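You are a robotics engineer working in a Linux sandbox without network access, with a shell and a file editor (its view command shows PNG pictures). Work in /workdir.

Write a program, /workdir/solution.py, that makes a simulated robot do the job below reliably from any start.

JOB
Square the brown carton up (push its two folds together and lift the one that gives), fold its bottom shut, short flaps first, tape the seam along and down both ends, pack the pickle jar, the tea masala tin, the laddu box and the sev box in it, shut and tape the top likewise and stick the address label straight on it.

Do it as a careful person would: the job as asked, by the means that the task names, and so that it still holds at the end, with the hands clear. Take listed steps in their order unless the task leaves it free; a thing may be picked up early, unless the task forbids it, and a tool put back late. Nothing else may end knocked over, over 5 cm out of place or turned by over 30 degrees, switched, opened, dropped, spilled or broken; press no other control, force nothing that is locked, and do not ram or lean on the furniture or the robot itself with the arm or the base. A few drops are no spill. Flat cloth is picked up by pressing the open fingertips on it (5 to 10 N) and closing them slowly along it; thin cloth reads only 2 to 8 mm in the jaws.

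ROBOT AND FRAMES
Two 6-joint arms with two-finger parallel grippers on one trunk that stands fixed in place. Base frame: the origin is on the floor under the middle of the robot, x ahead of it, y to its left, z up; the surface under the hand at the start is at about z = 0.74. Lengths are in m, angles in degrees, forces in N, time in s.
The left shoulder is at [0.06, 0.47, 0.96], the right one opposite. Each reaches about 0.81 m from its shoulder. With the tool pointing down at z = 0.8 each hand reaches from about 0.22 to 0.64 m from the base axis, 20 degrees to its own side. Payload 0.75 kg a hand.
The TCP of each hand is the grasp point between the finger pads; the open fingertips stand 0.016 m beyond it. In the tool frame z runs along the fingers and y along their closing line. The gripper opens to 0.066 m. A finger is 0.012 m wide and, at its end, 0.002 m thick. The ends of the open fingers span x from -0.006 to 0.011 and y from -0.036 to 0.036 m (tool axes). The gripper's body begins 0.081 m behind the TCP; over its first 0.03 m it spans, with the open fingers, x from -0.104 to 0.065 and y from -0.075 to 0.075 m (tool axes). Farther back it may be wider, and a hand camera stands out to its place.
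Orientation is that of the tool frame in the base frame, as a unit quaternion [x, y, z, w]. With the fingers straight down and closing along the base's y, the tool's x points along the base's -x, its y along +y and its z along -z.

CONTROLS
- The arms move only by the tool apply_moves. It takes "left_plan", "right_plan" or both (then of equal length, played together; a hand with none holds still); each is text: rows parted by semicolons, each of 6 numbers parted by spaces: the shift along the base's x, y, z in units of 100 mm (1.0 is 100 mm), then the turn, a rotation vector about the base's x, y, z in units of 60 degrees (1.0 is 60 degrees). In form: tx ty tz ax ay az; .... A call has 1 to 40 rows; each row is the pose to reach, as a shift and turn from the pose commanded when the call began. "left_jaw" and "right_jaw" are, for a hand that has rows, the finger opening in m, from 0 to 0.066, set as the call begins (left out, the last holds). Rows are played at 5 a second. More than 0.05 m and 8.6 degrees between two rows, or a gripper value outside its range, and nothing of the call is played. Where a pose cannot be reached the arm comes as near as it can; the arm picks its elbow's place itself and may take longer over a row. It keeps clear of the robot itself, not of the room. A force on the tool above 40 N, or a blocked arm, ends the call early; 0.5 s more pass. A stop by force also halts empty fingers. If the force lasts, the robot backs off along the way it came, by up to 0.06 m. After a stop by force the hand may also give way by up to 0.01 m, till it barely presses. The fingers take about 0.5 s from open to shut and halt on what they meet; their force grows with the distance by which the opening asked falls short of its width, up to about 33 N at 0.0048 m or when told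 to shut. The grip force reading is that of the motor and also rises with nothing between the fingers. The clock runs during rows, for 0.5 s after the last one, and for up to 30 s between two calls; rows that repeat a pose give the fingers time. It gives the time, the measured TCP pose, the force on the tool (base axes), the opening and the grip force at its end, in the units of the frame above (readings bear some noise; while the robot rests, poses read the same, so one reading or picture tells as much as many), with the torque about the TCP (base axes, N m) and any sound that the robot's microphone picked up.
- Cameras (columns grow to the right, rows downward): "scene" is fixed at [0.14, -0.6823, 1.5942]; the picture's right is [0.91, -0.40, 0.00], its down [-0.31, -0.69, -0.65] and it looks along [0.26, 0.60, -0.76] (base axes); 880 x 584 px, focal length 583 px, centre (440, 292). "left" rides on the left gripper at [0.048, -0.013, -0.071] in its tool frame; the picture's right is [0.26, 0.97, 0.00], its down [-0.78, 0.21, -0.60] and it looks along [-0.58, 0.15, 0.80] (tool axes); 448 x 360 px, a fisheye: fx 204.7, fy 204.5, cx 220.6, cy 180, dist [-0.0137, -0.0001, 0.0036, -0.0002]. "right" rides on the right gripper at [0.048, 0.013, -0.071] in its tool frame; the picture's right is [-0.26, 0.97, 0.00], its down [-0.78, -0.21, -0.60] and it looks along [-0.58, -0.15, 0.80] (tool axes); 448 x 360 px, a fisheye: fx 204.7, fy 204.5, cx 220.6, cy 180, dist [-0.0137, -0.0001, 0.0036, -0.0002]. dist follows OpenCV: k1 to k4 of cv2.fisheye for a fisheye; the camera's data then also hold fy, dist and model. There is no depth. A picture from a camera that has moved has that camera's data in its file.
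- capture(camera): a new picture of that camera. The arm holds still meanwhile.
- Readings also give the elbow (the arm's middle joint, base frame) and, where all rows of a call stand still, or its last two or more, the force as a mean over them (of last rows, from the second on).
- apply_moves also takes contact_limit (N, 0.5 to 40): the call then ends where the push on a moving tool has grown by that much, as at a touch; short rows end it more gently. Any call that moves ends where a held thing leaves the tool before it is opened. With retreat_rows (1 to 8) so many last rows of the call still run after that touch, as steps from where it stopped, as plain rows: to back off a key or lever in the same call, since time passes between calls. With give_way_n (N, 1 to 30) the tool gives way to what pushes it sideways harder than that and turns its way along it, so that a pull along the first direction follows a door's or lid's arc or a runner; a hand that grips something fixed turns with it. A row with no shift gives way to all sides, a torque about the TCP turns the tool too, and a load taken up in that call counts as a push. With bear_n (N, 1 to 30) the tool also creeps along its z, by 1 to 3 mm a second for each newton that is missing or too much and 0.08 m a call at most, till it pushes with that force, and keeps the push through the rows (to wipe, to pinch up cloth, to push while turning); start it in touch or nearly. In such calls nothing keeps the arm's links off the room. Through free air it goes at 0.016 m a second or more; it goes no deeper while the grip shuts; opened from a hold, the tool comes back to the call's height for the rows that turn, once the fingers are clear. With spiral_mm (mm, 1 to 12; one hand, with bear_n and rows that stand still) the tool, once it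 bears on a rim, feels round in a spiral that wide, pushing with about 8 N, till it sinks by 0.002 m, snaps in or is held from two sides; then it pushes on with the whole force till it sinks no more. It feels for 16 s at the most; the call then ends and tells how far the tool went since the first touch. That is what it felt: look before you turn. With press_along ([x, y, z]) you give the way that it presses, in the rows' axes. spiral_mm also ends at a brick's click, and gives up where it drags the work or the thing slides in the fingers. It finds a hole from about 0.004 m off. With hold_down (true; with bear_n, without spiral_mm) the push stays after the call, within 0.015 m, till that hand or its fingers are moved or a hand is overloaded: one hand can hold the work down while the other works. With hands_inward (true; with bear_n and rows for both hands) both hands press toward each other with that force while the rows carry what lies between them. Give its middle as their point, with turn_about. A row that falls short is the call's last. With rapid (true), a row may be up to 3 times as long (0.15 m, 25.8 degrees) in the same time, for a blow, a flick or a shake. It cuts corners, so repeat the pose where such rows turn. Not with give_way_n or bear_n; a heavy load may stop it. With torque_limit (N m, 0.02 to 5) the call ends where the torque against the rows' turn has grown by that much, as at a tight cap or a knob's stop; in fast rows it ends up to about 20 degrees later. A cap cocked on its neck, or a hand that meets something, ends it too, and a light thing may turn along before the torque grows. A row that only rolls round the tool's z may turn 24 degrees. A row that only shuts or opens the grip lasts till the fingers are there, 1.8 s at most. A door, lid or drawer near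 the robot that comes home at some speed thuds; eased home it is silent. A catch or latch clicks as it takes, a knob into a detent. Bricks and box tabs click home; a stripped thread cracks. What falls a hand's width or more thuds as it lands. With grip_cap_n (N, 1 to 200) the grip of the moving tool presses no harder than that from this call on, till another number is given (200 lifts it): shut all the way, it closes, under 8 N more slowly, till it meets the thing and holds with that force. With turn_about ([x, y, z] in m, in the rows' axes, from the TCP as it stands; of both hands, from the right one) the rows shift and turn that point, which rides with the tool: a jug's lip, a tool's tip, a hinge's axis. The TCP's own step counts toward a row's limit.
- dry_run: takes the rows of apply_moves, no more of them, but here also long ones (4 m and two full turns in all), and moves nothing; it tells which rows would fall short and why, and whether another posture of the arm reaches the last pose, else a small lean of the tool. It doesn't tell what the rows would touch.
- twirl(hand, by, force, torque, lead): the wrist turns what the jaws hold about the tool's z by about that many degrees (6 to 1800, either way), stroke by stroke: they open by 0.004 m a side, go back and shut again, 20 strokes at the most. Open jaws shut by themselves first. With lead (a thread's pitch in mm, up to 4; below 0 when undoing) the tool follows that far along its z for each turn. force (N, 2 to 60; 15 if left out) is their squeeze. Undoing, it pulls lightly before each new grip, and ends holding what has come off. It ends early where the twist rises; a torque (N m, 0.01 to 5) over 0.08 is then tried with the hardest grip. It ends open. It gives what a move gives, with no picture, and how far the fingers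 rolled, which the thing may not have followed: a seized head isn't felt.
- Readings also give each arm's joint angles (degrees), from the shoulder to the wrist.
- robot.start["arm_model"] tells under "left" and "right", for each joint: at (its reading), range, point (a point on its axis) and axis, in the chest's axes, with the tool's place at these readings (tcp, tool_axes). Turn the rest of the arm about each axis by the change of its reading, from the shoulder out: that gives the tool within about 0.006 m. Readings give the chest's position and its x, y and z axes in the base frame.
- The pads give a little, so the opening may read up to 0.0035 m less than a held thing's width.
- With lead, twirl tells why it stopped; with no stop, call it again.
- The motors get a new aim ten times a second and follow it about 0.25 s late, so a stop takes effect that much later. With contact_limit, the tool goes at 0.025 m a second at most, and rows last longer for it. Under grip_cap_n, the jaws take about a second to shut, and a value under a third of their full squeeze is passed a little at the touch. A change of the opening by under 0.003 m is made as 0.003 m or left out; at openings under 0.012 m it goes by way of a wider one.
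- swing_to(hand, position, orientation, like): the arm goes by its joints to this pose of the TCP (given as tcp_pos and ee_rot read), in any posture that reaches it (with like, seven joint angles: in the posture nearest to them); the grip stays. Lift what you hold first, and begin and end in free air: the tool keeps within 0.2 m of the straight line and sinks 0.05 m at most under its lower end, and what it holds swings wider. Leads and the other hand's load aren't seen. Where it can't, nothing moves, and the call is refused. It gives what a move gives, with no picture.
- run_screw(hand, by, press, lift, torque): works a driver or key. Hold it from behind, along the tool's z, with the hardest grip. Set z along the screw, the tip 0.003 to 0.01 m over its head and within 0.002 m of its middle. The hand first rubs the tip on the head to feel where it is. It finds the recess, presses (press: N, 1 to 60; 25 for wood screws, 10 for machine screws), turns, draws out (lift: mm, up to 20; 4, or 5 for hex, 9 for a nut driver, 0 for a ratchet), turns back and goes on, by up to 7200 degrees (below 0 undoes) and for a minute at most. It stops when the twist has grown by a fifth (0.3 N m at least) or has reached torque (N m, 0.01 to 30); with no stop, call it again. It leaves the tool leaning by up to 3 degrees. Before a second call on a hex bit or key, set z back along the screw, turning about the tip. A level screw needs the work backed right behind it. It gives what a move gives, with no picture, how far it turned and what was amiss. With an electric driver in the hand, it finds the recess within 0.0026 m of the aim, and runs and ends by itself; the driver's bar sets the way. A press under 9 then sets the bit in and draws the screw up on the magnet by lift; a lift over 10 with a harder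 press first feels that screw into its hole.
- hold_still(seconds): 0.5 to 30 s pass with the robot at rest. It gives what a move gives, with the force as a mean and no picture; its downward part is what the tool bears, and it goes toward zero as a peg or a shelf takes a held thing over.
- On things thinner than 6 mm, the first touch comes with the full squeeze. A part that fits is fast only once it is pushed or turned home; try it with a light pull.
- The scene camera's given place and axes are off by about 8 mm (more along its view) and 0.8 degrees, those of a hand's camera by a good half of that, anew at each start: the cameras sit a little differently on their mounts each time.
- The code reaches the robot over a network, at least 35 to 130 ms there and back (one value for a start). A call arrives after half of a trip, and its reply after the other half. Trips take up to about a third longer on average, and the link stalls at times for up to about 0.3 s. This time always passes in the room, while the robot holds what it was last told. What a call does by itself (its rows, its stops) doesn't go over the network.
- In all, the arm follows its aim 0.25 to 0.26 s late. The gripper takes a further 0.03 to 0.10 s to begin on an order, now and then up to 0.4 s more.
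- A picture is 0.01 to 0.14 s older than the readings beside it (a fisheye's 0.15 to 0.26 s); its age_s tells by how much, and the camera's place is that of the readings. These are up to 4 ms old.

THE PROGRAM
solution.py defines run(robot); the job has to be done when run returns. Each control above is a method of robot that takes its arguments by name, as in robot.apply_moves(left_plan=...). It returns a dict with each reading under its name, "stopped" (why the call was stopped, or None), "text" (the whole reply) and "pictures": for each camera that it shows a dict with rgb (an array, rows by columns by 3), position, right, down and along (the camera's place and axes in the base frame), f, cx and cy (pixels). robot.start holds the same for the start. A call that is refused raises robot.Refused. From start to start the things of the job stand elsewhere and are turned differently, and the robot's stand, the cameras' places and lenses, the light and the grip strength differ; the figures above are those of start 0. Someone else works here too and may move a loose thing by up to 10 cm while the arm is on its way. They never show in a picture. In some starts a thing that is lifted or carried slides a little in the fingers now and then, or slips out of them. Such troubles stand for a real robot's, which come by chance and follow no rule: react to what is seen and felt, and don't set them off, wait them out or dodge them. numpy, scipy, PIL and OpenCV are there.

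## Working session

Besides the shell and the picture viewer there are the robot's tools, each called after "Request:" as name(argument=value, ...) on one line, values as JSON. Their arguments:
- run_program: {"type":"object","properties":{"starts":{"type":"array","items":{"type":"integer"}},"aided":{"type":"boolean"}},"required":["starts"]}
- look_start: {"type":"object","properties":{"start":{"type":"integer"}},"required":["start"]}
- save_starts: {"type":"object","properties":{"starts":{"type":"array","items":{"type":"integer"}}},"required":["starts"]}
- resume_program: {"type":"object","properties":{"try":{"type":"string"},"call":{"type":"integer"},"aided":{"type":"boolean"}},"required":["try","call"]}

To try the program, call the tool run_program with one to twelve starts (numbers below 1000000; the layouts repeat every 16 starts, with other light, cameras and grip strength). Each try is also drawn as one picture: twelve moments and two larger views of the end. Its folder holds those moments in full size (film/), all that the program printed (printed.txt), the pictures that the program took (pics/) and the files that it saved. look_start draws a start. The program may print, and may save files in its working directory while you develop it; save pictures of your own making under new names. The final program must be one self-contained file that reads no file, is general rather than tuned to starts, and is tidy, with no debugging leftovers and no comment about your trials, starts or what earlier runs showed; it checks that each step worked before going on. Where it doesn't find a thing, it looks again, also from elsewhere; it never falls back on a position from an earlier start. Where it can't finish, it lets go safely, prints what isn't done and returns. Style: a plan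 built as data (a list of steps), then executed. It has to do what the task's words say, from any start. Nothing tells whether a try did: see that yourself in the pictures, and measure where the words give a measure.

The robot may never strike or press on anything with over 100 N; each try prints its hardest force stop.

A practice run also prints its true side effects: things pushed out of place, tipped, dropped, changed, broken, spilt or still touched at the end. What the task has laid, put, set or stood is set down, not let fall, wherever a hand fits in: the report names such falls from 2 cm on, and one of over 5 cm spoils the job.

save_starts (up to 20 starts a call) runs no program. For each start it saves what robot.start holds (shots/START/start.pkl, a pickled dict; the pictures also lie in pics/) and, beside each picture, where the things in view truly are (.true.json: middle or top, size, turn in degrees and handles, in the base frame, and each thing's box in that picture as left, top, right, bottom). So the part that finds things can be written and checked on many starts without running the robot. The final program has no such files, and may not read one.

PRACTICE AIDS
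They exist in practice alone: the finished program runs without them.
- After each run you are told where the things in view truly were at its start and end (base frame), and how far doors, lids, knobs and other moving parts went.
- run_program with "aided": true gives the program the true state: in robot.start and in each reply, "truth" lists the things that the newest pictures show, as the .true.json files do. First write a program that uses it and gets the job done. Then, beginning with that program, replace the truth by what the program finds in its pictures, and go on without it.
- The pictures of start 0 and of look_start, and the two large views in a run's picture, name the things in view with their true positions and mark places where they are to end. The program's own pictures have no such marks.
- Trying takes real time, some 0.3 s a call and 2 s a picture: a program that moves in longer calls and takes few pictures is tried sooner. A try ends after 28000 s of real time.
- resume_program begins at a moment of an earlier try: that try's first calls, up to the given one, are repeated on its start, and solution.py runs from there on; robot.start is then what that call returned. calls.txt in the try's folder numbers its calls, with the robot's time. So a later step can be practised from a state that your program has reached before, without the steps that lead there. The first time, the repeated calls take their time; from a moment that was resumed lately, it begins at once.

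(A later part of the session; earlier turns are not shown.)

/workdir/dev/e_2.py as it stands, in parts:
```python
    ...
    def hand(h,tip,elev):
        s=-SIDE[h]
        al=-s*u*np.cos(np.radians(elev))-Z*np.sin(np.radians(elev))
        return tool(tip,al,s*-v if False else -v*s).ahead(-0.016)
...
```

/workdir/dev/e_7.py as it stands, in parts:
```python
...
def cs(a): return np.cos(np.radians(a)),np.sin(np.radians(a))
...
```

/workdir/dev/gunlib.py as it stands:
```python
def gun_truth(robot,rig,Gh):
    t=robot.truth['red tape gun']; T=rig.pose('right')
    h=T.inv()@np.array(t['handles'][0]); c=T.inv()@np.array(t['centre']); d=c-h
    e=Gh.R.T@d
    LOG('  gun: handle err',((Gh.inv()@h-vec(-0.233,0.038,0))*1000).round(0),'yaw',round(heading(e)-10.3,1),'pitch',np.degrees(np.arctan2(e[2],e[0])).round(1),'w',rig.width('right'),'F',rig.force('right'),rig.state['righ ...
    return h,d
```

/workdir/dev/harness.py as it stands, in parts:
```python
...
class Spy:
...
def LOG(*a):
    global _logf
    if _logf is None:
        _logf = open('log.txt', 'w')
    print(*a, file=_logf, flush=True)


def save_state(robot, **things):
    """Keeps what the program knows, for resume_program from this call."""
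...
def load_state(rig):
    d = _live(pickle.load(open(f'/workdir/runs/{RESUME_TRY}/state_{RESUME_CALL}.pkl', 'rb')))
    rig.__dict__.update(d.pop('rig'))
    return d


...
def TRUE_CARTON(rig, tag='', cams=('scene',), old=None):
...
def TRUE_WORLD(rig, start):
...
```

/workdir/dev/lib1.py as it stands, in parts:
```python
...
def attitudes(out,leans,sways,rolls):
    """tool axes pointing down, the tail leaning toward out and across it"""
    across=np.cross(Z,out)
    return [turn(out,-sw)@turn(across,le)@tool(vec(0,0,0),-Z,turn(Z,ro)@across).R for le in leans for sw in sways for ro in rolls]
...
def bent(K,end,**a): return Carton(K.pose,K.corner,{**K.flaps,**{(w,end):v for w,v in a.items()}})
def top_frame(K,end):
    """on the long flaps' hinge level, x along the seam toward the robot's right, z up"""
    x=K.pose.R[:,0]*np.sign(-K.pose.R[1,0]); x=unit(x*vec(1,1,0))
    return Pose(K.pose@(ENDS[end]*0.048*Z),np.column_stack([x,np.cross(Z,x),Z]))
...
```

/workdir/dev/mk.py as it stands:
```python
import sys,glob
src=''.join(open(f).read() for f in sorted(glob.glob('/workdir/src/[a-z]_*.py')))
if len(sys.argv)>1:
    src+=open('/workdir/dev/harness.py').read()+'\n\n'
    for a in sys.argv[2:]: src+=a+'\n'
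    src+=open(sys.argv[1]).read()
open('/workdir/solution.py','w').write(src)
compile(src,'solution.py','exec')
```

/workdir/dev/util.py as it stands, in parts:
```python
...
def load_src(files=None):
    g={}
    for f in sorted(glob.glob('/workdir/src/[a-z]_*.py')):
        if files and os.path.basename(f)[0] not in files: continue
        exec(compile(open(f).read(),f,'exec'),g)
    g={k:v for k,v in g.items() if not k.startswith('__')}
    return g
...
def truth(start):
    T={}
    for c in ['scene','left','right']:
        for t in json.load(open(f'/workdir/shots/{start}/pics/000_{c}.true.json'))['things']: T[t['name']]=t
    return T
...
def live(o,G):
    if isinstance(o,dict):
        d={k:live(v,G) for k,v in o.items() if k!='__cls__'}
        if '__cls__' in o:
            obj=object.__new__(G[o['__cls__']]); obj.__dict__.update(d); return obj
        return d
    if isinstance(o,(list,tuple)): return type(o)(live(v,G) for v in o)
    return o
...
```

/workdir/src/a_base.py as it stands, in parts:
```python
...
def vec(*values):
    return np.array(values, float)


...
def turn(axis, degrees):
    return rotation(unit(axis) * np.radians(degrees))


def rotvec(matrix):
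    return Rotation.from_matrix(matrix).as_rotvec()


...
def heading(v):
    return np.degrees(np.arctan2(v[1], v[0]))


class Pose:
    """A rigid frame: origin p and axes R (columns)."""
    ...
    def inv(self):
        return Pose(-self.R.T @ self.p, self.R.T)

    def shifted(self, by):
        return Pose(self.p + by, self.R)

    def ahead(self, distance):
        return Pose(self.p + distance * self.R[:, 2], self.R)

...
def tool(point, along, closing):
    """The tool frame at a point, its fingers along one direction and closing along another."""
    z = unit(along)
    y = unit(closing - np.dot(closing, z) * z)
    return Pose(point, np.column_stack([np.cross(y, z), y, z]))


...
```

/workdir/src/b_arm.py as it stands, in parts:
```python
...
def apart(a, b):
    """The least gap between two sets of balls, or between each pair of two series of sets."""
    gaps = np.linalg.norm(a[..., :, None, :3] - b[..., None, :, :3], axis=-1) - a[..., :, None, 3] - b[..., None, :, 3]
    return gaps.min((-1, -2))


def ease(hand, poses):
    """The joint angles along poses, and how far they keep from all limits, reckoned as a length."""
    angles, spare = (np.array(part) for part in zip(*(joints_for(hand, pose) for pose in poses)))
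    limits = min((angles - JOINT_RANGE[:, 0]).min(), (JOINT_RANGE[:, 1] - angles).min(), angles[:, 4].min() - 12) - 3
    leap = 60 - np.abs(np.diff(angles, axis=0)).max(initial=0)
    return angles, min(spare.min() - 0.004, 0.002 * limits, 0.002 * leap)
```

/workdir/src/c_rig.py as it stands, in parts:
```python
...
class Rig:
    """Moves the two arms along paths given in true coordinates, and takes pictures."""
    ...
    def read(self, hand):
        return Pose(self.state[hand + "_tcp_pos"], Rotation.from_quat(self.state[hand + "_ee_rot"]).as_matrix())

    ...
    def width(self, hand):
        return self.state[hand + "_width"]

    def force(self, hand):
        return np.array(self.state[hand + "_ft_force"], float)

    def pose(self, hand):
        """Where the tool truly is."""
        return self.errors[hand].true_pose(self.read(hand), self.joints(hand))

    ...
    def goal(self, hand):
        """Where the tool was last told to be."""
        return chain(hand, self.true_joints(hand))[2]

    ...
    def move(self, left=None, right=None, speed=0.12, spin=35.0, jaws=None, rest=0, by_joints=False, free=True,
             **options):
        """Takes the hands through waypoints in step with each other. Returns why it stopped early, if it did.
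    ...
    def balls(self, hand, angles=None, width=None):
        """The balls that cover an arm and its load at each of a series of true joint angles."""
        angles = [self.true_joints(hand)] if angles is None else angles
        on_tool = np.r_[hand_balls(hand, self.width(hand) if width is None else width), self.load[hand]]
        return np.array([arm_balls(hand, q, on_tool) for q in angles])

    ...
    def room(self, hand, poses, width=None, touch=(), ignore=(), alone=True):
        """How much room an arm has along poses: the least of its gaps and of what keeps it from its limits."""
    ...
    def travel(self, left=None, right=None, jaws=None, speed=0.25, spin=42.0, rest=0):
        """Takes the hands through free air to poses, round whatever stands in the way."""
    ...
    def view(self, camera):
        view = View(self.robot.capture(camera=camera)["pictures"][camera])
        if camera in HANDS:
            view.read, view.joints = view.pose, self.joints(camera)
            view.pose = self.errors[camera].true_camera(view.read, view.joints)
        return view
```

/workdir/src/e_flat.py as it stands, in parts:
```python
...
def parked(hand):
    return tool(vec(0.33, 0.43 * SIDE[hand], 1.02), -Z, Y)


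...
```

View /workdir/tmp/a.png

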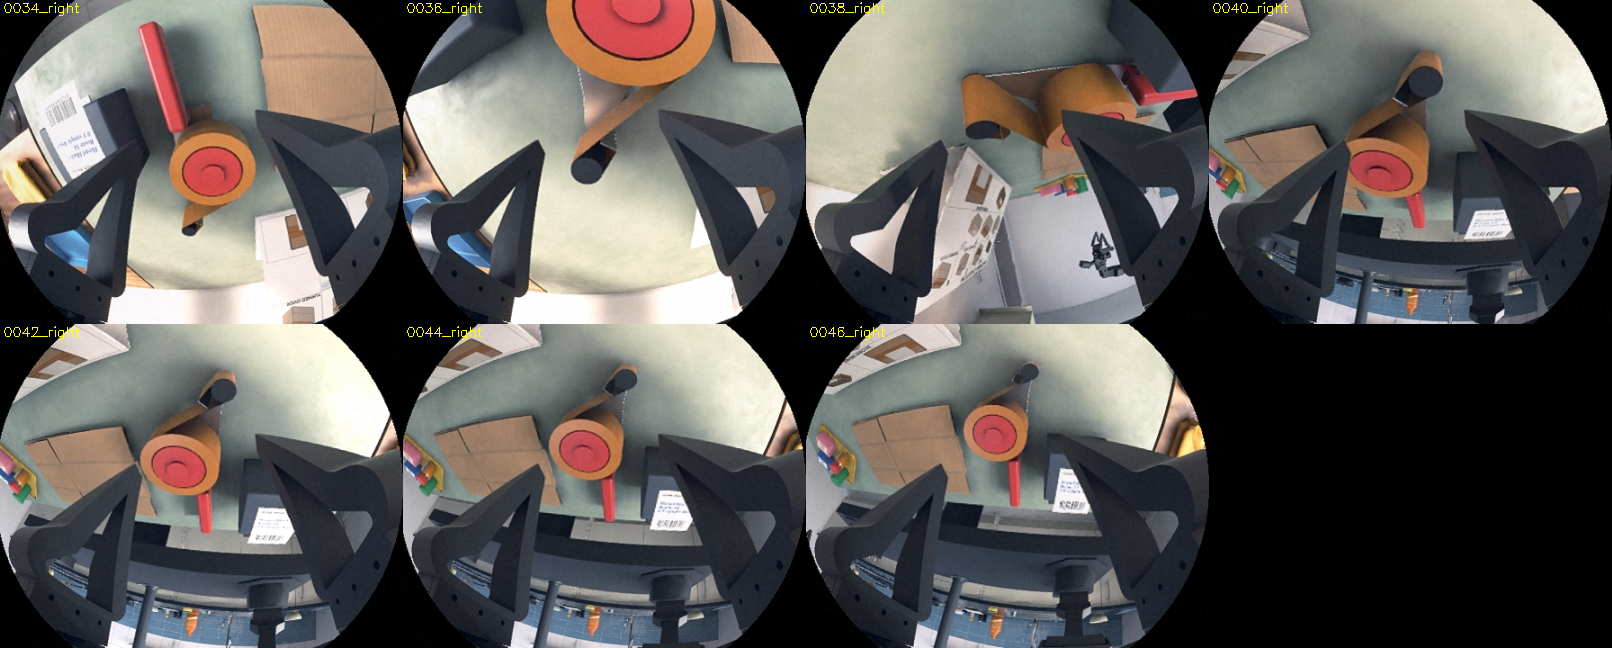

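```bash
cd /workdir; grep -v " mv" runs/019_start1/log.txt | cut -c1-150; python3 - <<'E'
import sys; sys.path.insert(0,'dev')
from util import *
G=load_src(); S=live(pickle.load(open('runs/019_start1/state_54.pkl','rb')),G)
Gh=S['Gh']; H=Gh.inv(); print(H.p,H.R)
E
cd dev; python3 show.py -r 019 -k scene -c 2 -s 1.5
```

```text
(array([ 39.0009,  24.4568, 130.8113, -82.5778,  21.267 , -56.0714]), np.float64(0.30098223993803075))
  gun: handle err [2. 1. 1.] yaw -0.4 pitch 0.1 w 0.0496 F [-1.8 -0.2  2.2] [-0.06, -0.01, -0.07]
  gun: handle err [ 2. -7.  1.] yaw 1.0 pitch 0.1 w 0.0221 F [-2.6 -0.2  1.4] [-0.06, -0.02, 0.01]
  gun: handle err [ 5. -5.  9.] yaw -0.6 pitch -8.8 w 0.0219 F [ 0.7  0.6 -5.8] [-0.04, 0.23, -0.03]
  gun: handle err [ 9. -6. 17.] yaw 0.2 pitch -18.2 w 0.0218 F [ 0.5 -0.2 -6.7] [0.03, 0.27, 0.03]
  gun: handle err [ 0. -0. -0.] yaw -0.3 pitch 0.0 w 0.0218 F [ 0.5 -0.2 -6.7] [0.03, 0.27, 0.03]
(array([ 31.062 ,  34.1827,  56.6486,  37.6407,  69.2243, -66.3605]), np.float64(0.04696953694538697))
  gun: handle err [5. 4. 8.] yaw -0.1 pitch 0.8 w 0.0218 F [-6.9 -3.4 -6.7] [0.04, 0.02, 0.02]
== state saved at call 54  t 88.8
  gun: handle err [3. 4. 5.] yaw 0.0 pitch 1.2 w 0.0218 F [ 3.5  2.9 -3. ] [-0.05, 0.38, 0.02]
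[-0.1915  0.0435 -0.0103] [[ 0.6666 -0.      0.7454]
 [ 0.     -1.      0.    ]
 [ 0.7454 -0.     -0.6666]]
/workdir/runs/019_start1 1
```

View /workdir/tmp/a.png

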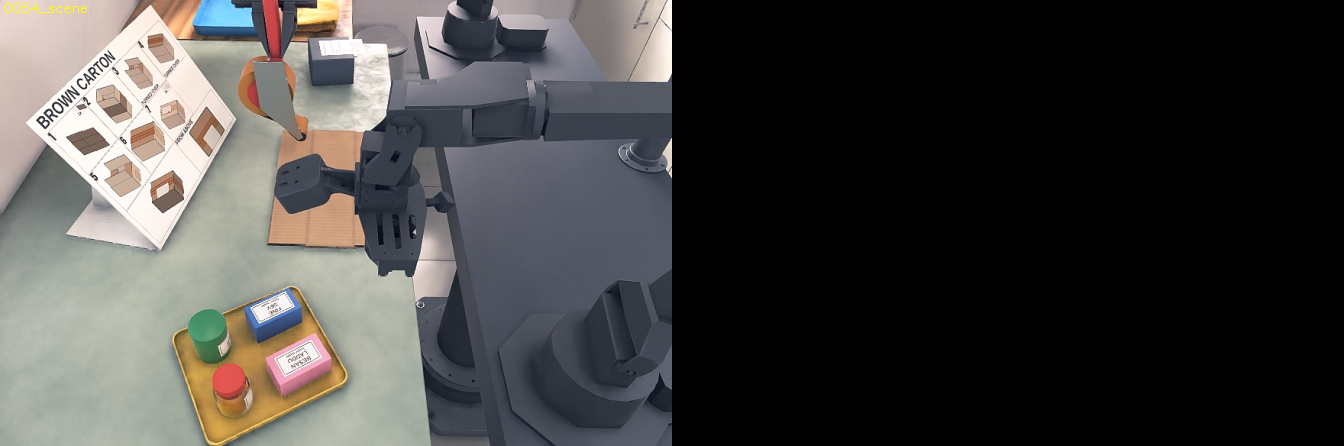

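```bash
cd /workdir; cat >> dev/lib1.py <<'E'
exec(open('/workdir/dev/gunlib.py').read())
GRIP=tool(vec(-0.188,0.038,-0.004),turn(Y,-48)@-Z,-Y)
GUN_BALLS=np.array([(0,0,z,0.014) for z in (-0.014,0.014)]+[(-0.035,0.01,z,0.022) for z in (-0.008,0.008)]+[(-0.107+0.028*cs(a)[0],0.06+0.028*cs(a)[1],0,0.031) for a in range(0,360,60)]+[(x,0.01,-0.015,0.018) for x in (-0.07,-0.1,-0.13,-0.16)]+[(x,0.038,0,0.018) for x in (-0.18,-0.21,-0.245,-0.275)])
def gun_at(F,x,z,lean,y=0.0):
    """roller axis at (x,y,z) of the top frame; travel toward -x"""
    gx=-Z*cs(lean)[0]+X*cs(lean)[1]
    return F@Pose((x,y,z),np.column_stack([gx,np.cross(-Y,gx),-Y]))
def press_pose(F,x,y,z,R): return F@Pose((x,y,z),R).ahead(-0.016)
E
cat > dev/e_19.py <<'E'
exec(open('/workdir/dev/lib1.py').read())
def run(robot):
    robot=Spy(robot); rig=Rig(robot); S=load_state(rig); K=S['K']; end='bottom'; F=top_frame(K,end)
    T,G=TRUE_WORLD(rig,1); H=G@GRIP; Gh=GRIP.inv()
    rig.move(left=rig.goal('left').shifted(Z*0.06),right=rig.goal('right').shifted(Z*0.06))
    rig.travel(left=parked('left'),right=H.shifted(Z*0.09),jaws={'right':0.05,'left':0.066})
    rig.move(right=H.shifted(Z*0.03),rest=1); rig.move(right=H,speed=0.05,rest=1)
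    rig.move(jaws={'right':0},rest=5,free=False)
    rig.move(right=H.shifted(Z*0.06),speed=0.06,rest=1); rig.view('right'); gun_truth(robot,rig,Gh)
    del rig.solids['gun']; rig.load['right']=np.c_[Gh@GUN_BALLS[:,:3],GUN_BALLS[:,3]]
    rig.travel(right=gun_at(F,0.16,0.0,-5)@GRIP,speed=0.15,spin=30,rest=1); rig.view('right'); h,d=gun_truth(robot,rig,Gh)
    Rs=[turn(Y,-le)@turn(Z,fl)@tool(vec(0,0,0),-Z,Y).R for le in (20,30,40,50) for fl in (0,180)]
    ways=[[press_pose(F,0.0,0,z,R) for z in (0.07,0.03,-0.012)] for R in Rs]
    sc=[rig.room('left',w,0.066,touch=['carton'],alone=False) for w in ways]; LOG(np.round(sc,3)); W=ways[int(np.argmax(sc))]
    rig.travel(left=W[0],jaws={'left':0.066},rest=1); rig.move(left=W[1:],speed=0.05,rest=2,free=False)
    K=TRUE_CARTON(rig,'held',old=bent(K,end,front=90,back=90,left=90,right=90)); rig.view('left')
    save_state(robot,rig=rig,K=K,G=G,W=W)
    F=top_frame(K,end)
    def go(tag,*pts,**k):
        rig.move(right=[gun_at(F,*p)@GRIP for p in pts],speed=0.04,rest=1,free=False,**k); LOG(tag,((F.inv()@rig.pose('right')@Gh).p*1000).round(0)); TRUE_CARTON(rig,tag,old=K,cams=('scene','left')); gun_truth(robot,rig,Gh)
    go('down',(0.14,-0.05,-5))
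    go('press',(0.109,-0.05,-5))
    go('up',(0.109,-0.004,-5))
    go('corner',(0.107,0.001,-2),(0.103,0.002,0),(0.07,0.002,0))
    LOG([t for t in robot.fresh if 'tape' in t['name']], robot.last['text'][-300:])
    save_state(robot,rig=rig,K=K,G=G,W=W)
E
python3 dev/mk.py dev/e_19.py 'RESUME_CALL=143' "RESUME_TRY='041_start1'"; sed -i "s/^def gun_truth(robot,rig,Gh):/def gun_truth(robot,rig,Gh):\n    if 'red tape gun' not in robot.truth or globals().get('FAKE'): return 0,0/" dev/gunlib.py; python3 dev/fake.py; cut -c1-150 tmp/fake/log.txt | grep -v " mv" | head -5
```

```text
fake ok, sim s 35
[ 0.003  0.009 -0.01   0.008 -0.008  0.006 -0.007 -0.007]
  K held [155] [ 0.384 -0.051  0.859] x -28.7 0.0 zup 179.9 th 90.1 bottom:90,90,90,90 top:2,1,0,0?
== state saved at call 156  t 290.2
down [140.   2. -30.]
  K down [159] [ 0.384 -0.051  0.859] x -28.7 0.0 zup 179.9 th 90.1 bottom:90,90,90,90 top:2,1,0,0?
```

Request:
resume_program(try="041_start1", call=143, aided=true)

```text
start 1: the program ran to its end; ended at 302 s after 25 calls; force stops 0; side effects: parcel back bottom is still touched; parcel front bottom is still touched; tape gun is still touched; picture: runs/042_start1/film.png
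truly, at the start (base frame, m): brown carton middle [0.427, 0.05, 0.742], turned -91.0 degrees; pickle jar middle [0.53, 0.464, 0.78], turned -54.0 degrees; brown carton inside top [0.384, 0.051, 0.813], turned -91.0 degrees; tea masala tin middle [0.576, 0.379, 0.779], turned -68.0 degrees; laddu box middle [0.44, 0.415, 0.764], turned -59.0 degrees; sev box middle [0.486, 0.33, 0.766], turned -59.0 degrees; address label middle [0.382, -0.46, 0.815], turned -82.0 degrees; brown carton back bottom flap middle [0.34, -0.088, 0.751], turned to 0.0 degrees (shut 90.0, open 0.0); brown carton front bottom flap middle [0.343, 0.052, 0.742], turned to 0.0 degrees (shut 90.0, open 0.0); brown carton back wall middle [0.424, -0.09, 0.751], turned to 178.0 degrees (shut 90.0, open 0.0); brown carton left bottom flap middle [0.347, 0.087, 0.748], turned to 0.0 degrees (shut 90.0, open 0.0); brown carton left wall middle [0.427, 0.085, 0.748], turned to 2.0 degrees (shut 90.0, open 0.0); brown carton back top flap middle [0.508, -0.091, 0.751], turned to 0.0 degrees (shut 90.0, open 0.0); brown carton front top flap middle [0.51, 0.049, 0.742], turned to 0.0 degrees (shut 90.0, open 0.0); brown carton left top flap middle [0.507, 0.084, 0.748], turned to 0.0 degrees (shut 90.0, open 0.0); yellow tray middle [0.505, 0.395, 0.746], turned -62.0 degrees
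truly, at the end (base frame, m): brown carton middle [0.35, -0.114, 0.859], turned -29.0 degrees; pickle jar middle [0.53, 0.464, 0.78], turned -54.0 degrees; brown carton inside top [0.384, -0.051, 0.901], turned -29.0 degrees; tea masala tin middle [0.576, 0.379, 0.779], turned -68.0 degrees; laddu box middle [0.44, 0.415, 0.764], turned -59.0 degrees; sev box middle [0.486, 0.33, 0.766], turned -59.0 degrees; address label middle [0.382, -0.46, 0.815], turned -82.0 degrees; brown carton front bottom flap middle [0.367, -0.082, 0.908], turned to 89.0 degrees (shut 90.0, open 0.0); brown carton back bottom flap middle [0.401, -0.019, 0.907], turned to 90.3 degrees (shut 90.0, open 0.0); brown carton left bottom flap middle [0.322, -0.016, 0.903], turned to 90.0 degrees (shut 90.0, open 0.0); brown carton right bottom flap middle [0.446, -0.085, 0.903], turned to 90.0 degrees (shut 90.0, open 0.0); red tape gun middle [0.51, -0.128, 1.043], turned -6.0 degrees; brown carton back wall middle [0.419, 0.012, 0.859], turned to 90.1 degrees (shut 90.0, open 0.0); brown carton left wall middle [0.29, 0.001, 0.859], turned to 89.9 degrees (shut 90.0, open 0.0); brown carton right wall middle [0.478, -0.102, 0.859], turned to 89.9 degrees (shut 90.0, open 0.0); brown carton back top flap middle [0.418, 0.012, 0.775], turned to 0.8 degrees (shut 90.0, open 0.0)
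truly, parts that move: brown carton back bottom flap turns from 90 (shut) to 0 (open) degrees: 0 at the start, 0 to 90.3 on the way, 90.3 at the end; brown carton front bottom flap turns from 90 (shut) to 0 (open) degrees: 0 at the start, 0 to 90.3 on the way, 89 at the end; brown carton back wall turns from 90 (shut) to 0 (open) degrees: 178 at the start, 89.4 to 178 on the way, 90.1 at the end; brown carton left bottom flap turns from 90 (shut) to 0 (open) degrees: 0 at the start, 0 to 90 on the way, 90 at the end; brown carton left wall turns from 90 (shut) to 0 (open) degrees: 2 at the start, 2 to 90.6 on the way, 89.9 at the end; brown carton back top flap turns from 90 (shut) to 0 (open) degrees: 0 at the start, 0 to 1.2 on the way, 0.8 at the end; brown carton front top flap turns from 90 (shut) to 0 (open) degrees: 0 at the start, -0.5 to 5.4 on the way, 1.6 at the end; brown carton left top flap turns from 90 (shut) to 0 (open) degrees: 0 at the start, 0 to 0 on the way, -0 at the end
```

```bash
cd /workdir; cat $(ls -d runs/*|tail -1)/log.txt | cut -c1-250 ;  cd dev; python3 show.py -a 154 -c 4 -s 0.9 -crop 250,0,700,330
```

```text
   mv 144 ('l', [3, 0, 1, 0, 0, 1], [1, 0, -2]) ('r', [2, 2, 0, 0, 0, 0], [-1, 1, -2])
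   mv 145 ('l', [-3, -1, 7, -1, 2, -1], [3, -1, 2]) ('r', [-4, 0, 4, -1, 1, 0], [2, 2, -1])
   mv 146 ('r', [1, 0, 1, 0, 0, 0], [-2, -2, 3])
   mv 147 ('r', [-1, 1, 0, 0, 0, 0], [-2, -2, 2])
   mv 148 ('r', [0, 1, 0, 0, 0, 0], [-3, -2, 4])
   mv 149 ('r', [-3, -4, -6, 0, 1, 0], [2, 4, -7])
  gun: handle err [ 2. -5.  3.] yaw -0.9 pitch -4.2 w 0.0218 F [ 2.4  3.5 -7.2] [-0.1, 0.26, -0.05]
   mv 151 ('r', [4, 6, -9, -2, 3, -1], [-8, -3, -7])
  gun: handle err [ 8.  2. 12.] yaw 0.2 pitch -3.9 w 0.0218 F [-7.7 -3.4 -7.2] [0.09, -0.03, -0.04]
[ 0.003  0.009 -0.01   0.008 -0.008  0.006 -0.007 -0.007]
   mv 153 ('l', [-1, -2, -10, 2, 1, 0], [-3, 6, -2])
   mv 154 ('l', [1, 2, 15, -1, -1, 0], [-1, -2, 14])
  K held [155] [ 0.385 -0.051  0.859] x -28.8 0.0 zup 180.0 th 90.0 bottom:88,90,90,90 top:2,1?,0?,0?
== state saved at call 156  t 292.5
   mv 157 ('r', [0, -1, -5, 0, 1, 0], [8, 3, -2])
down [139.  -2. -54.]
  K down [159] [ 0.384 -0.051  0.859] x -28.8 -0.0 zup 180.0 th 90.0 bottom:89,90,90,90 top:2?,1,0?,0?
  gun: handle err [ 6.  2. 11.] yaw 0.1 pitch -3.9 w 0.0218 F [ 7.5  2.7 -2.4] [-0.06, 0.14, 0.03]
   mv 160 ('r', [3, -4, -3, 0, 0, 0], [8, 2, -3])
press [115.  -3. -54.]
  K press [162] [ 0.384 -0.051  0.859] x -28.8 -0.0 zup 180.0 th 89.9 bottom:89,90,90,90 top:2?,1,0?,0?
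  gun: handle err [ 6.  1. 11.] yaw -0.3 pitch -4.0 w 0.0218 F [ 7.6  2.1 -3. ] [-0.07, -0.09, 0.05]
   mv 163 ('r', [3, -2, -2, -1, -1, 1], [-1, -1, -6])
up [115.  -1.  -6.]
  K up [165] [ 0.384 -0.051  0.859] x -28.8 -0.0 zup 180.0 th 89.9 bottom:89,90,90,90 top:2?,1,0?,0?
  gun: handle err [ 6.  1. 12.] yaw 0.5 pitch -4.4 w 0.0218 F [-0.6 -1.  -6.5] [0.0, -0.17, -0.05]
  [166] {'heard': 'rip'}
   mv 166 ('r', [11, -9, -1, -2, -2, 1], [11, 1, -2])
corner [93. -4. -1.]
  K corner [168] [ 0.384 -0.051  0.859] x -28.7 0.0 zup 180.0 th 89.9 bottom:89,90,90,90 top:2?,1,0?,0?
  gun: handle err [ 7. -5. 10.] yaw 6.5 pitch -3.7 w 0.0231 F [10.7  1.2 -2.3] [-0.38, -0.74, 0.04]
[{'name': 'red tape gun', 'centre': [0.51, -0.128, 1.043], 'size': [0.307, 0.125, 0.058], 'yaw': -6.0, 'tilt': 94, 'foot_top_z': [0.88, 1.206], 'handles': [[0.479, -0.118, 1.133]]}] grip_force: 24.7
right_joint angles: [33.9, 15.8, 0.0, 72.0, 18.7, 56.3, -32.8]
right_elbow: [0.1752, -0.393, 1.233]
right joints allow a turn about the tool's z of: [200.0, -140.0]
chest position: [-0.0, 0.0001, 0.96]
chest axes: [[1.0, 0.0, 0.0001], [0.0, 1.0, 0.0], [-0.0001, 0.0, 1.0]]
heard: rip
== state saved at call 168  t 301.6
/workdir/runs/042_start1 10
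```

View /workdir/tmp/a.png

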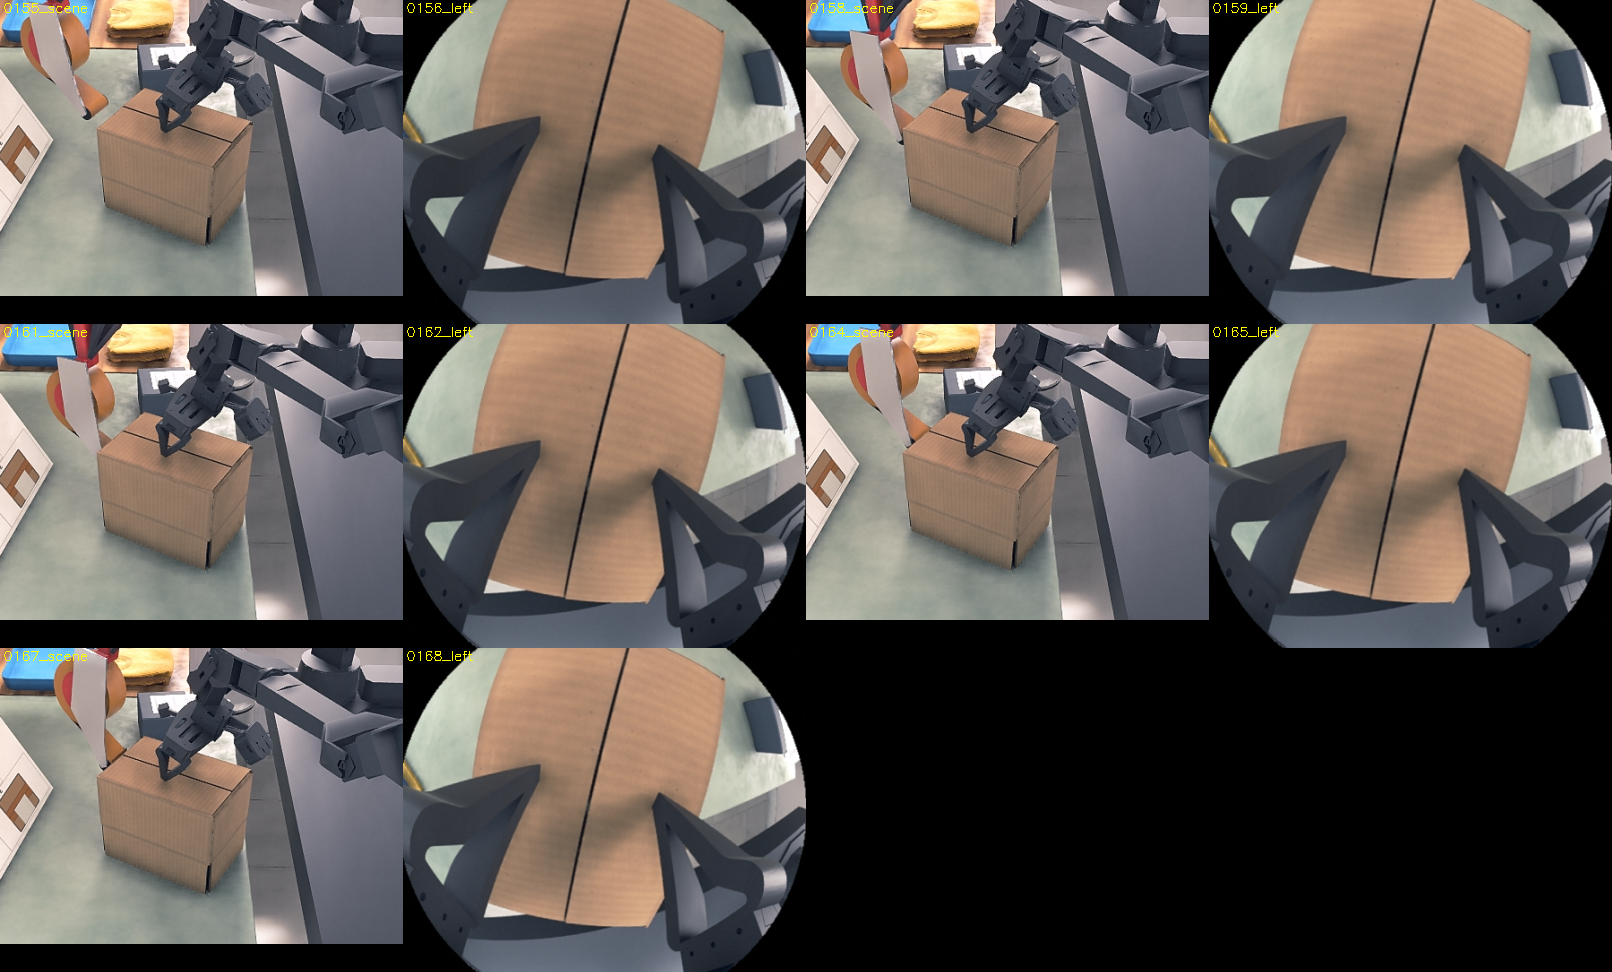

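```bash
cd /workdir
cat >> dev/lib1.py <<'E'
def TRUE_GUN(rig):
    """gun pose in the world from the truth's two points, its roll from the hand"""
    t=rig.robot.truth.get('red tape gun'); T=rig.pose('right')
    if t is None or globals().get('FAKE'): return T@GRIP.inv()
    h=np.array(t['handles'][0]); c=np.array(t['centre']); G0=T@GRIP.inv(); d=G0.R.T@(c-h)
    pitch=np.degrees(np.arctan2(d[2],d[0])); R=G0.R@turn(Y,-pitch); d=R.T@(c-h); R=R@turn(Z,heading(d)-10.25)
    return Pose((h+c)/2-R@vec(-0.186,0.0465,0),R)
def gunlog(rig,F,tag):
    g=F.inv()@TRUE_GUN(rig); e=(rig.pose('right')@GRIP.inv()).inv()@TRUE_GUN(rig)
    LOG('  GUN',tag,(g.p*1000).round(0),'lean',np.degrees(np.arctan2(g.R[0,0],-g.R[2,0])).round(1),'side',np.degrees(np.arcsin(g.R[1,0])).round(1),'inhand',((e@vec(-0.188,0.038,0)-vec(-0.188,0.038,0))*1000).round(0),np.degrees(rotvec(e.R))[1:].round(1),'w',rig.width('right'),'F',(F.R.T@rig.force('right')).round(0),'Ty',(F.R.T@rig.state['right_torque'])[1].round(2))
def anchor_way(rig,K,F,sweep,xs,ys):
    opts=list(itertools.product(attitudes(Y,(15,30,45),(-40,-20,0,20,40),range(0,360,45)),xs,ys))
    ways=[[press_pose(F,x,y,z,R) for z in (0.04,0.01,-0.012)] for R,x,y in opts]
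    sc=[min(rig.room('left',w[:2],0.0,touch=['carton']),0.02) for w in ways]
    sc=[min(s,apart(sweep,rig.balls('left',ease('left',w[1:2])[0],0.0)).min()) if s>0 else s-1 for s,w in zip(sc,ways)]
    i=int(np.argmax(sc)); LOG('anchor',round(sc[i],4),i,opts[i][1:]); return ways[i]
E
cat > dev/e_20.py <<'E'
exec(open('/workdir/dev/lib1.py').read())
def run(robot):
    robot=Spy(robot); rig=Rig(robot); S=load_state(rig); K=S['K']; end='bottom'; F=top_frame(K,end); W=S['W']
    rig.view('right'); grip=TRUE_GUN(rig).inv()@rig.pose('right'); LOG(grip.p)
    def P(pts): return [gun_at(F,*p)@grip for p in pts]
    def go(tag,*pts,free=False,cams=('scene',),**k):
        rig.move(right=P(pts),speed=0.04,spin=20,rest=1,free=free,**k)
        for c in cams: rig.view(c)
        gunlog(rig,F,tag)
    go('near',(0.14,-0.045,-5),free=True)
    go('near',(0.128,-0.052,-5),free=True)
    go('press',(0.109,-0.052,-5))
    go('up',(0.109,-0.028,-5))
    go('up',(0.109,0.004,-5))
    go('corner',(0.109,0.012,-3),(0.100,0.011,0))
    go('top',(0.09,0.006,0),(0.07,0.005,0))
    rest=[(0.0,0.005,22),(-0.09,0.005,52),(-0.108,0.004,55),(-0.113,-0.002,55),(-0.111,-0.052,55),(-0.111,-0.052,35)]
    sweep=rig.balls('right',ease('right',P([(0.07,0.005,0),(0.035,0.005,11),(-0.045,0.005,37)]+rest))[0]); LOG('ease',ease('right',P(rest))[1])
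    V=anchor_way(rig,K,F,sweep,(0.0,0.04,0.08),(0.052,))
    rig.move(left=W[1],speed=0.06); K=TRUE_CARTON(rig,'let go',old=K)
    rig.travel(left=V[0],jaws={'left':0},speed=0.15); rig.move(left=V[1:],speed=0.05,rest=1,free=False); K=TRUE_CARTON(rig,'anchor',old=K)
    save_state(robot,rig=rig,K=K,G=S['G'],V=V,grip=grip)
    go('mid',rest[0]); go('end',rest[1]); go('round',*rest[2:4]); go('down',rest[4]); TRUE_CARTON(rig,'down',old=K)
    save_state(robot,rig=rig,K=K,G=S['G'],V=V,grip=grip)
    go('tilt',(-0.111,-0.052,45)); go('tilt',(-0.113,-0.052,35)); go('tilt',(-0.116,-0.052,25)); TRUE_CARTON(rig,'cut',old=K)
    go('away',(-0.14,-0.056,30))
    save_state(robot,rig=rig,K=K,G=S['G'],V=V,grip=grip)
E
python3 dev/mk.py dev/e_20.py 'RESUME_CALL=156' "RESUME_TRY='042_start1'"; python3 dev/fake.py; cut -c1-150 tmp/fake/log.txt | grep -v " mv" | grep -v GUN
```

```text
fake ok, sim s 44
[-0.188  0.038 -0.004]
ease 0.03739455325235392
anchor 0.02 288 (0.0, 0.052)
  K let go [173] [ 0.384 -0.051  0.859] x -28.8 -0.0 zup 180.0 th 90.0 bottom:88,90,90,90 top:2,1,0,0
  K anchor [177] [ 0.384 -0.051  0.859] x -28.8 -0.0 zup 180.0 th 90.0 bottom:88,90,90,90 top:2,1,0,0
== state saved at call 177  t 316.4
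  K down [186] [ 0.384 -0.051  0.859] x -28.8 -0.0 zup 180.0 th 90.0 bottom:88,90,90,90 top:2,1,0,0
== state saved at call 186  t 330.0
  K cut [193] [ 0.384 -0.051  0.859] x -28.8 -0.0 zup 180.0 th 90.0 bottom:88,90,90,90 top:2,1,0,0
== state saved at call 195  t 336.59999999999997
```

Request:
resume_program(try="042_start1", call=156, aided=true)

```text
start 1: the program ran to its end; ended at 343 s after 39 calls; force stops 0; side effects: parcel back bottom is still touched; tape gun is still touched; picture: runs/043_start1/film.png
truly, at the start (base frame, m): brown carton middle [0.427, 0.05, 0.742], turned -91.0 degrees; pickle jar middle [0.53, 0.464, 0.78], turned -54.0 degrees; brown carton inside top [0.384, 0.051, 0.813], turned -91.0 degrees; tea masala tin middle [0.576, 0.379, 0.779], turned -68.0 degrees; laddu box middle [0.44, 0.415, 0.764], turned -59.0 degrees; sev box middle [0.486, 0.33, 0.766], turned -59.0 degrees; address label middle [0.382, -0.46, 0.815], turned -82.0 degrees; brown carton back bottom flap middle [0.34, -0.088, 0.751], turned to 0.0 degrees (shut 90.0, open 0.0); brown carton front bottom flap middle [0.343, 0.052, 0.742], turned to 0.0 degrees (shut 90.0, open 0.0); brown carton back wall middle [0.424, -0.09, 0.751], turned to 178.0 degrees (shut 90.0, open 0.0); brown carton left bottom flap middle [0.347, 0.087, 0.748], turned to 0.0 degrees (shut 90.0, open 0.0); brown carton left wall middle [0.427, 0.085, 0.748], turned to 2.0 degrees (shut 90.0, open 0.0); brown carton back top flap middle [0.508, -0.091, 0.751], turned to 0.0 degrees (shut 90.0, open 0.0); brown carton front top flap middle [0.51, 0.049, 0.742], turned to 0.0 degrees (shut 90.0, open 0.0); brown carton left top flap middle [0.507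, 0.084, 0.748], turned to 0.0 degrees (shut 90.0, open 0.0); yellow tray middle [0.505, 0.395, 0.746], turned -62.0 degrees
truly, at the end (base frame, m): brown carton middle [0.354, -0.115, 0.859], turned -28.0 degrees; pickle jar middle [0.53, 0.464, 0.78], turned -54.0 degrees; brown carton inside top [0.388, -0.051, 0.901], turned -28.0 degrees; tea masala tin middle [0.576, 0.379, 0.779], turned -68.0 degrees; laddu box middle [0.44, 0.415, 0.764], turned -59.0 degrees; sev box middle [0.486, 0.33, 0.766], turned -59.0 degrees; address label middle [0.382, -0.46, 0.815], turned -82.0 degrees; brown carton back bottom flap middle [0.405, -0.019, 0.907], turned to 90.0 degrees (shut 90.0, open 0.0); brown carton back wall middle [0.421, 0.012, 0.859], turned to 90.1 degrees (shut 90.0, open 0.0); red tape gun middle [0.245, 0.03, 1.025], turned -33.0 degrees; brown carton right bottom flap middle [0.45, -0.085, 0.903], turned to 89.7 degrees (shut 90.0, open 0.0); brown carton front bottom flap middle [0.371, -0.083, 0.907], turned to 89.8 degrees (shut 90.0, open 0.0); brown carton left bottom flap middle [0.325, -0.018, 0.903], turned to 89.7 degrees (shut 90.0, open 0.0); brown carton right wall middle [0.482, -0.101, 0.859], turned to 89.9 degrees (shut 90.0, open 0.0); brown carton left wall middle [0.293, -0.001, 0.859], turned to 89.9 degrees (shut 90.0, open 0.0); brown carton back top flap middle [0.421, 0.012, 0.775], turned to 1.1 degrees (shut 90.0, open 0.0)
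truly, parts that move: brown carton back bottom flap turns from 90 (shut) to 0 (open) degrees: 0 at the start, 0 to 90.3 on the way, 90 at the end; brown carton front bottom flap turns from 90 (shut) to 0 (open) degrees: 0 at the start, 0 to 90.3 on the way, 89.8 at the end; brown carton back wall turns from 90 (shut) to 0 (open) degrees: 178 at the start, 89.9 to 178 on the way, 90.1 at the end; brown carton left bottom flap turns from 90 (shut) to 0 (open) degrees: 0 at the start, 0 to 90 on the way, 89.7 at the end; brown carton left wall turns from 90 (shut) to 0 (open) degrees: 2 at the start, 2 to 90.1 on the way, 89.9 at the end; brown carton back top flap turns from 90 (shut) to 0 (open) degrees: 0 at the start, -0.1 to 1.6 on the way, 1.1 at the end; brown carton front top flap turns from 90 (shut) to 0 (open) degrees: 0 at the start, 0 to 1.9 on the way, 1.5 at the end; brown carton left top flap turns from 90 (shut) to 0 (open) degrees: 0 at the start, 0 to 0 on the way, -0 at the end
```

```bash
cd /workdir; cat $(ls -d runs/*|tail -1)/log.txt | cut -c1-170 | grep -v " mv";  cd dev; python3 show.py -a 168 -c 4 -s 0.9 -k scene -crop 280,0,680,300
```

```text
[-0.1938  0.0363 -0.007 ]
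  GUN near [138.   1. -49.] lean -5.7 side 0.4 inhand [7. 1. 2.] [ 8.  -0.5] w 0.0218 F [ 5.  7. -3.] Ty 0.15
  GUN near [128.   1. -53.] lean -4.9 side 0.2 inhand [7. 1. 2.] [8.  0.1] w 0.0218 F [ 4.  7. -2.] Ty 0.16
  GUN press [116.   0. -52.] lean -4.3 side 0.5 inhand [7. 1. 2.] [8.  0.3] w 0.0218 F [ 6.  6. -3.] Ty -0.19
  GUN up [117.   4. -26.] lean -3.6 side 1.5 inhand [7. 1. 2.] [8.5 0.6] w 0.0218 F [-1. -4. -8.] Ty -0.33
  GUN up [115.   3.   5.] lean -3.8 side 0.8 inhand [7. 1. 2.] [7.6 0.6] w 0.0218 F [-3. -5. -7.] Ty -0.12
  GUN corner [108.   5.  13.] lean 1.1 side 0.7 inhand [7. 1. 1.] [8.  0.8] w 0.0218 F [ 5.  8. -1.] Ty -0.01
  [170] {'heard': 'rip'}
  GUN top [74.  5. 16.] lean 1.1 side 0.7 inhand [7. 1. 0.] [7.  0.6] w 0.0218 F [4. 6. 1.] Ty 0.15
ease 0.045256207958616984
anchor 0.02 171 (0.0, 0.052)
  K let go [173] [ 0.384 -0.05   0.859] x -28.8 -0.0 zup 180.0 th 89.9 bottom:90,90,90,90 top:2?,2,0?,0?
  K anchor [177] [ 0.383 -0.052  0.859] x -28.8 -0.0 zup 179.9 th 89.9 bottom:90,90,90,90 top:2?,0,0?,0?
== state saved at call 177  t 319.8
  [178] {'heard': 'rip, rip'}
  GUN mid [-0.  2. 14.] lean 22.5 side -0.3 inhand [ 7.  0. -2.] [6.2 0.3] w 0.0218 F [-0.  4. -2.] Ty 0.24
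  [180] {'heard': 'rip, rip'}
  GUN end [-90.   6.  12.] lean 53.5 side 0.4 inhand [ 7. -1. -3.] [6.3 0.4] w 0.0218 F [ 3. -5. -5.] Ty 0.25
  GUN round [-113.    7.    9.] lean 56.7 side 1.0 inhand [ 8. -1. -4.] [6.3 0.3] w 0.0218 F [ 2. -5. -2.] Ty 0.06
  [184] {'heard': 'snap, rip'}
  GUN down [-114.   11.    4.] lean 64.5 side 2.6 inhand [ 5. -2. -4.] [3.1 6.6] w 0.0231 F [-18.   3.  17.] Ty -0.96
  K down [186] [ 0.387 -0.051  0.859] x -27.8 -0.0 zup 180.0 th 89.9 bottom:90,90,90,90 top:2?,1,0?,0?
== state saved at call 186  t 334.6
  GUN tilt [-114.    6.    6.] lean 52.6 side 1.5 inhand [ 6. -1. -4.] [2.1 6.5] w 0.023 F [-15.   5.  15.] Ty -0.52
  [189] {'heard': 'snap, rip, snap'}
  GUN tilt [-122.   -6.  -26.] lean 35.2 side -2.4 inhand [ 5. -0. -3.] [ 1.6 -0.4] w 0.0218 F [-6.  2.  6.] Ty -0.07
  GUN tilt [-128.   -5.  -22.] lean 24.6 side -2.2 inhand [ 5.  1. -3.] [ 1.3 -0.6] w 0.0218 F [-7.  3.  9.] Ty 0.19
  K cut [193] [ 0.387 -0.051  0.859] x -27.8 -0.0 zup 180.0 th 89.9 bottom:90,90,90,90 top:2?,1,0?,0?
  GUN away [-123.   -7.  -26.] lean 36.5 side -3.7 inhand [ 5. -0. -3.] [1.  4.1] w 0.0223 F [ 3. -5.  5.] Ty -0.54
== state saved at call 195  t 342.7
/workdir/runs/043_start1 14
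```

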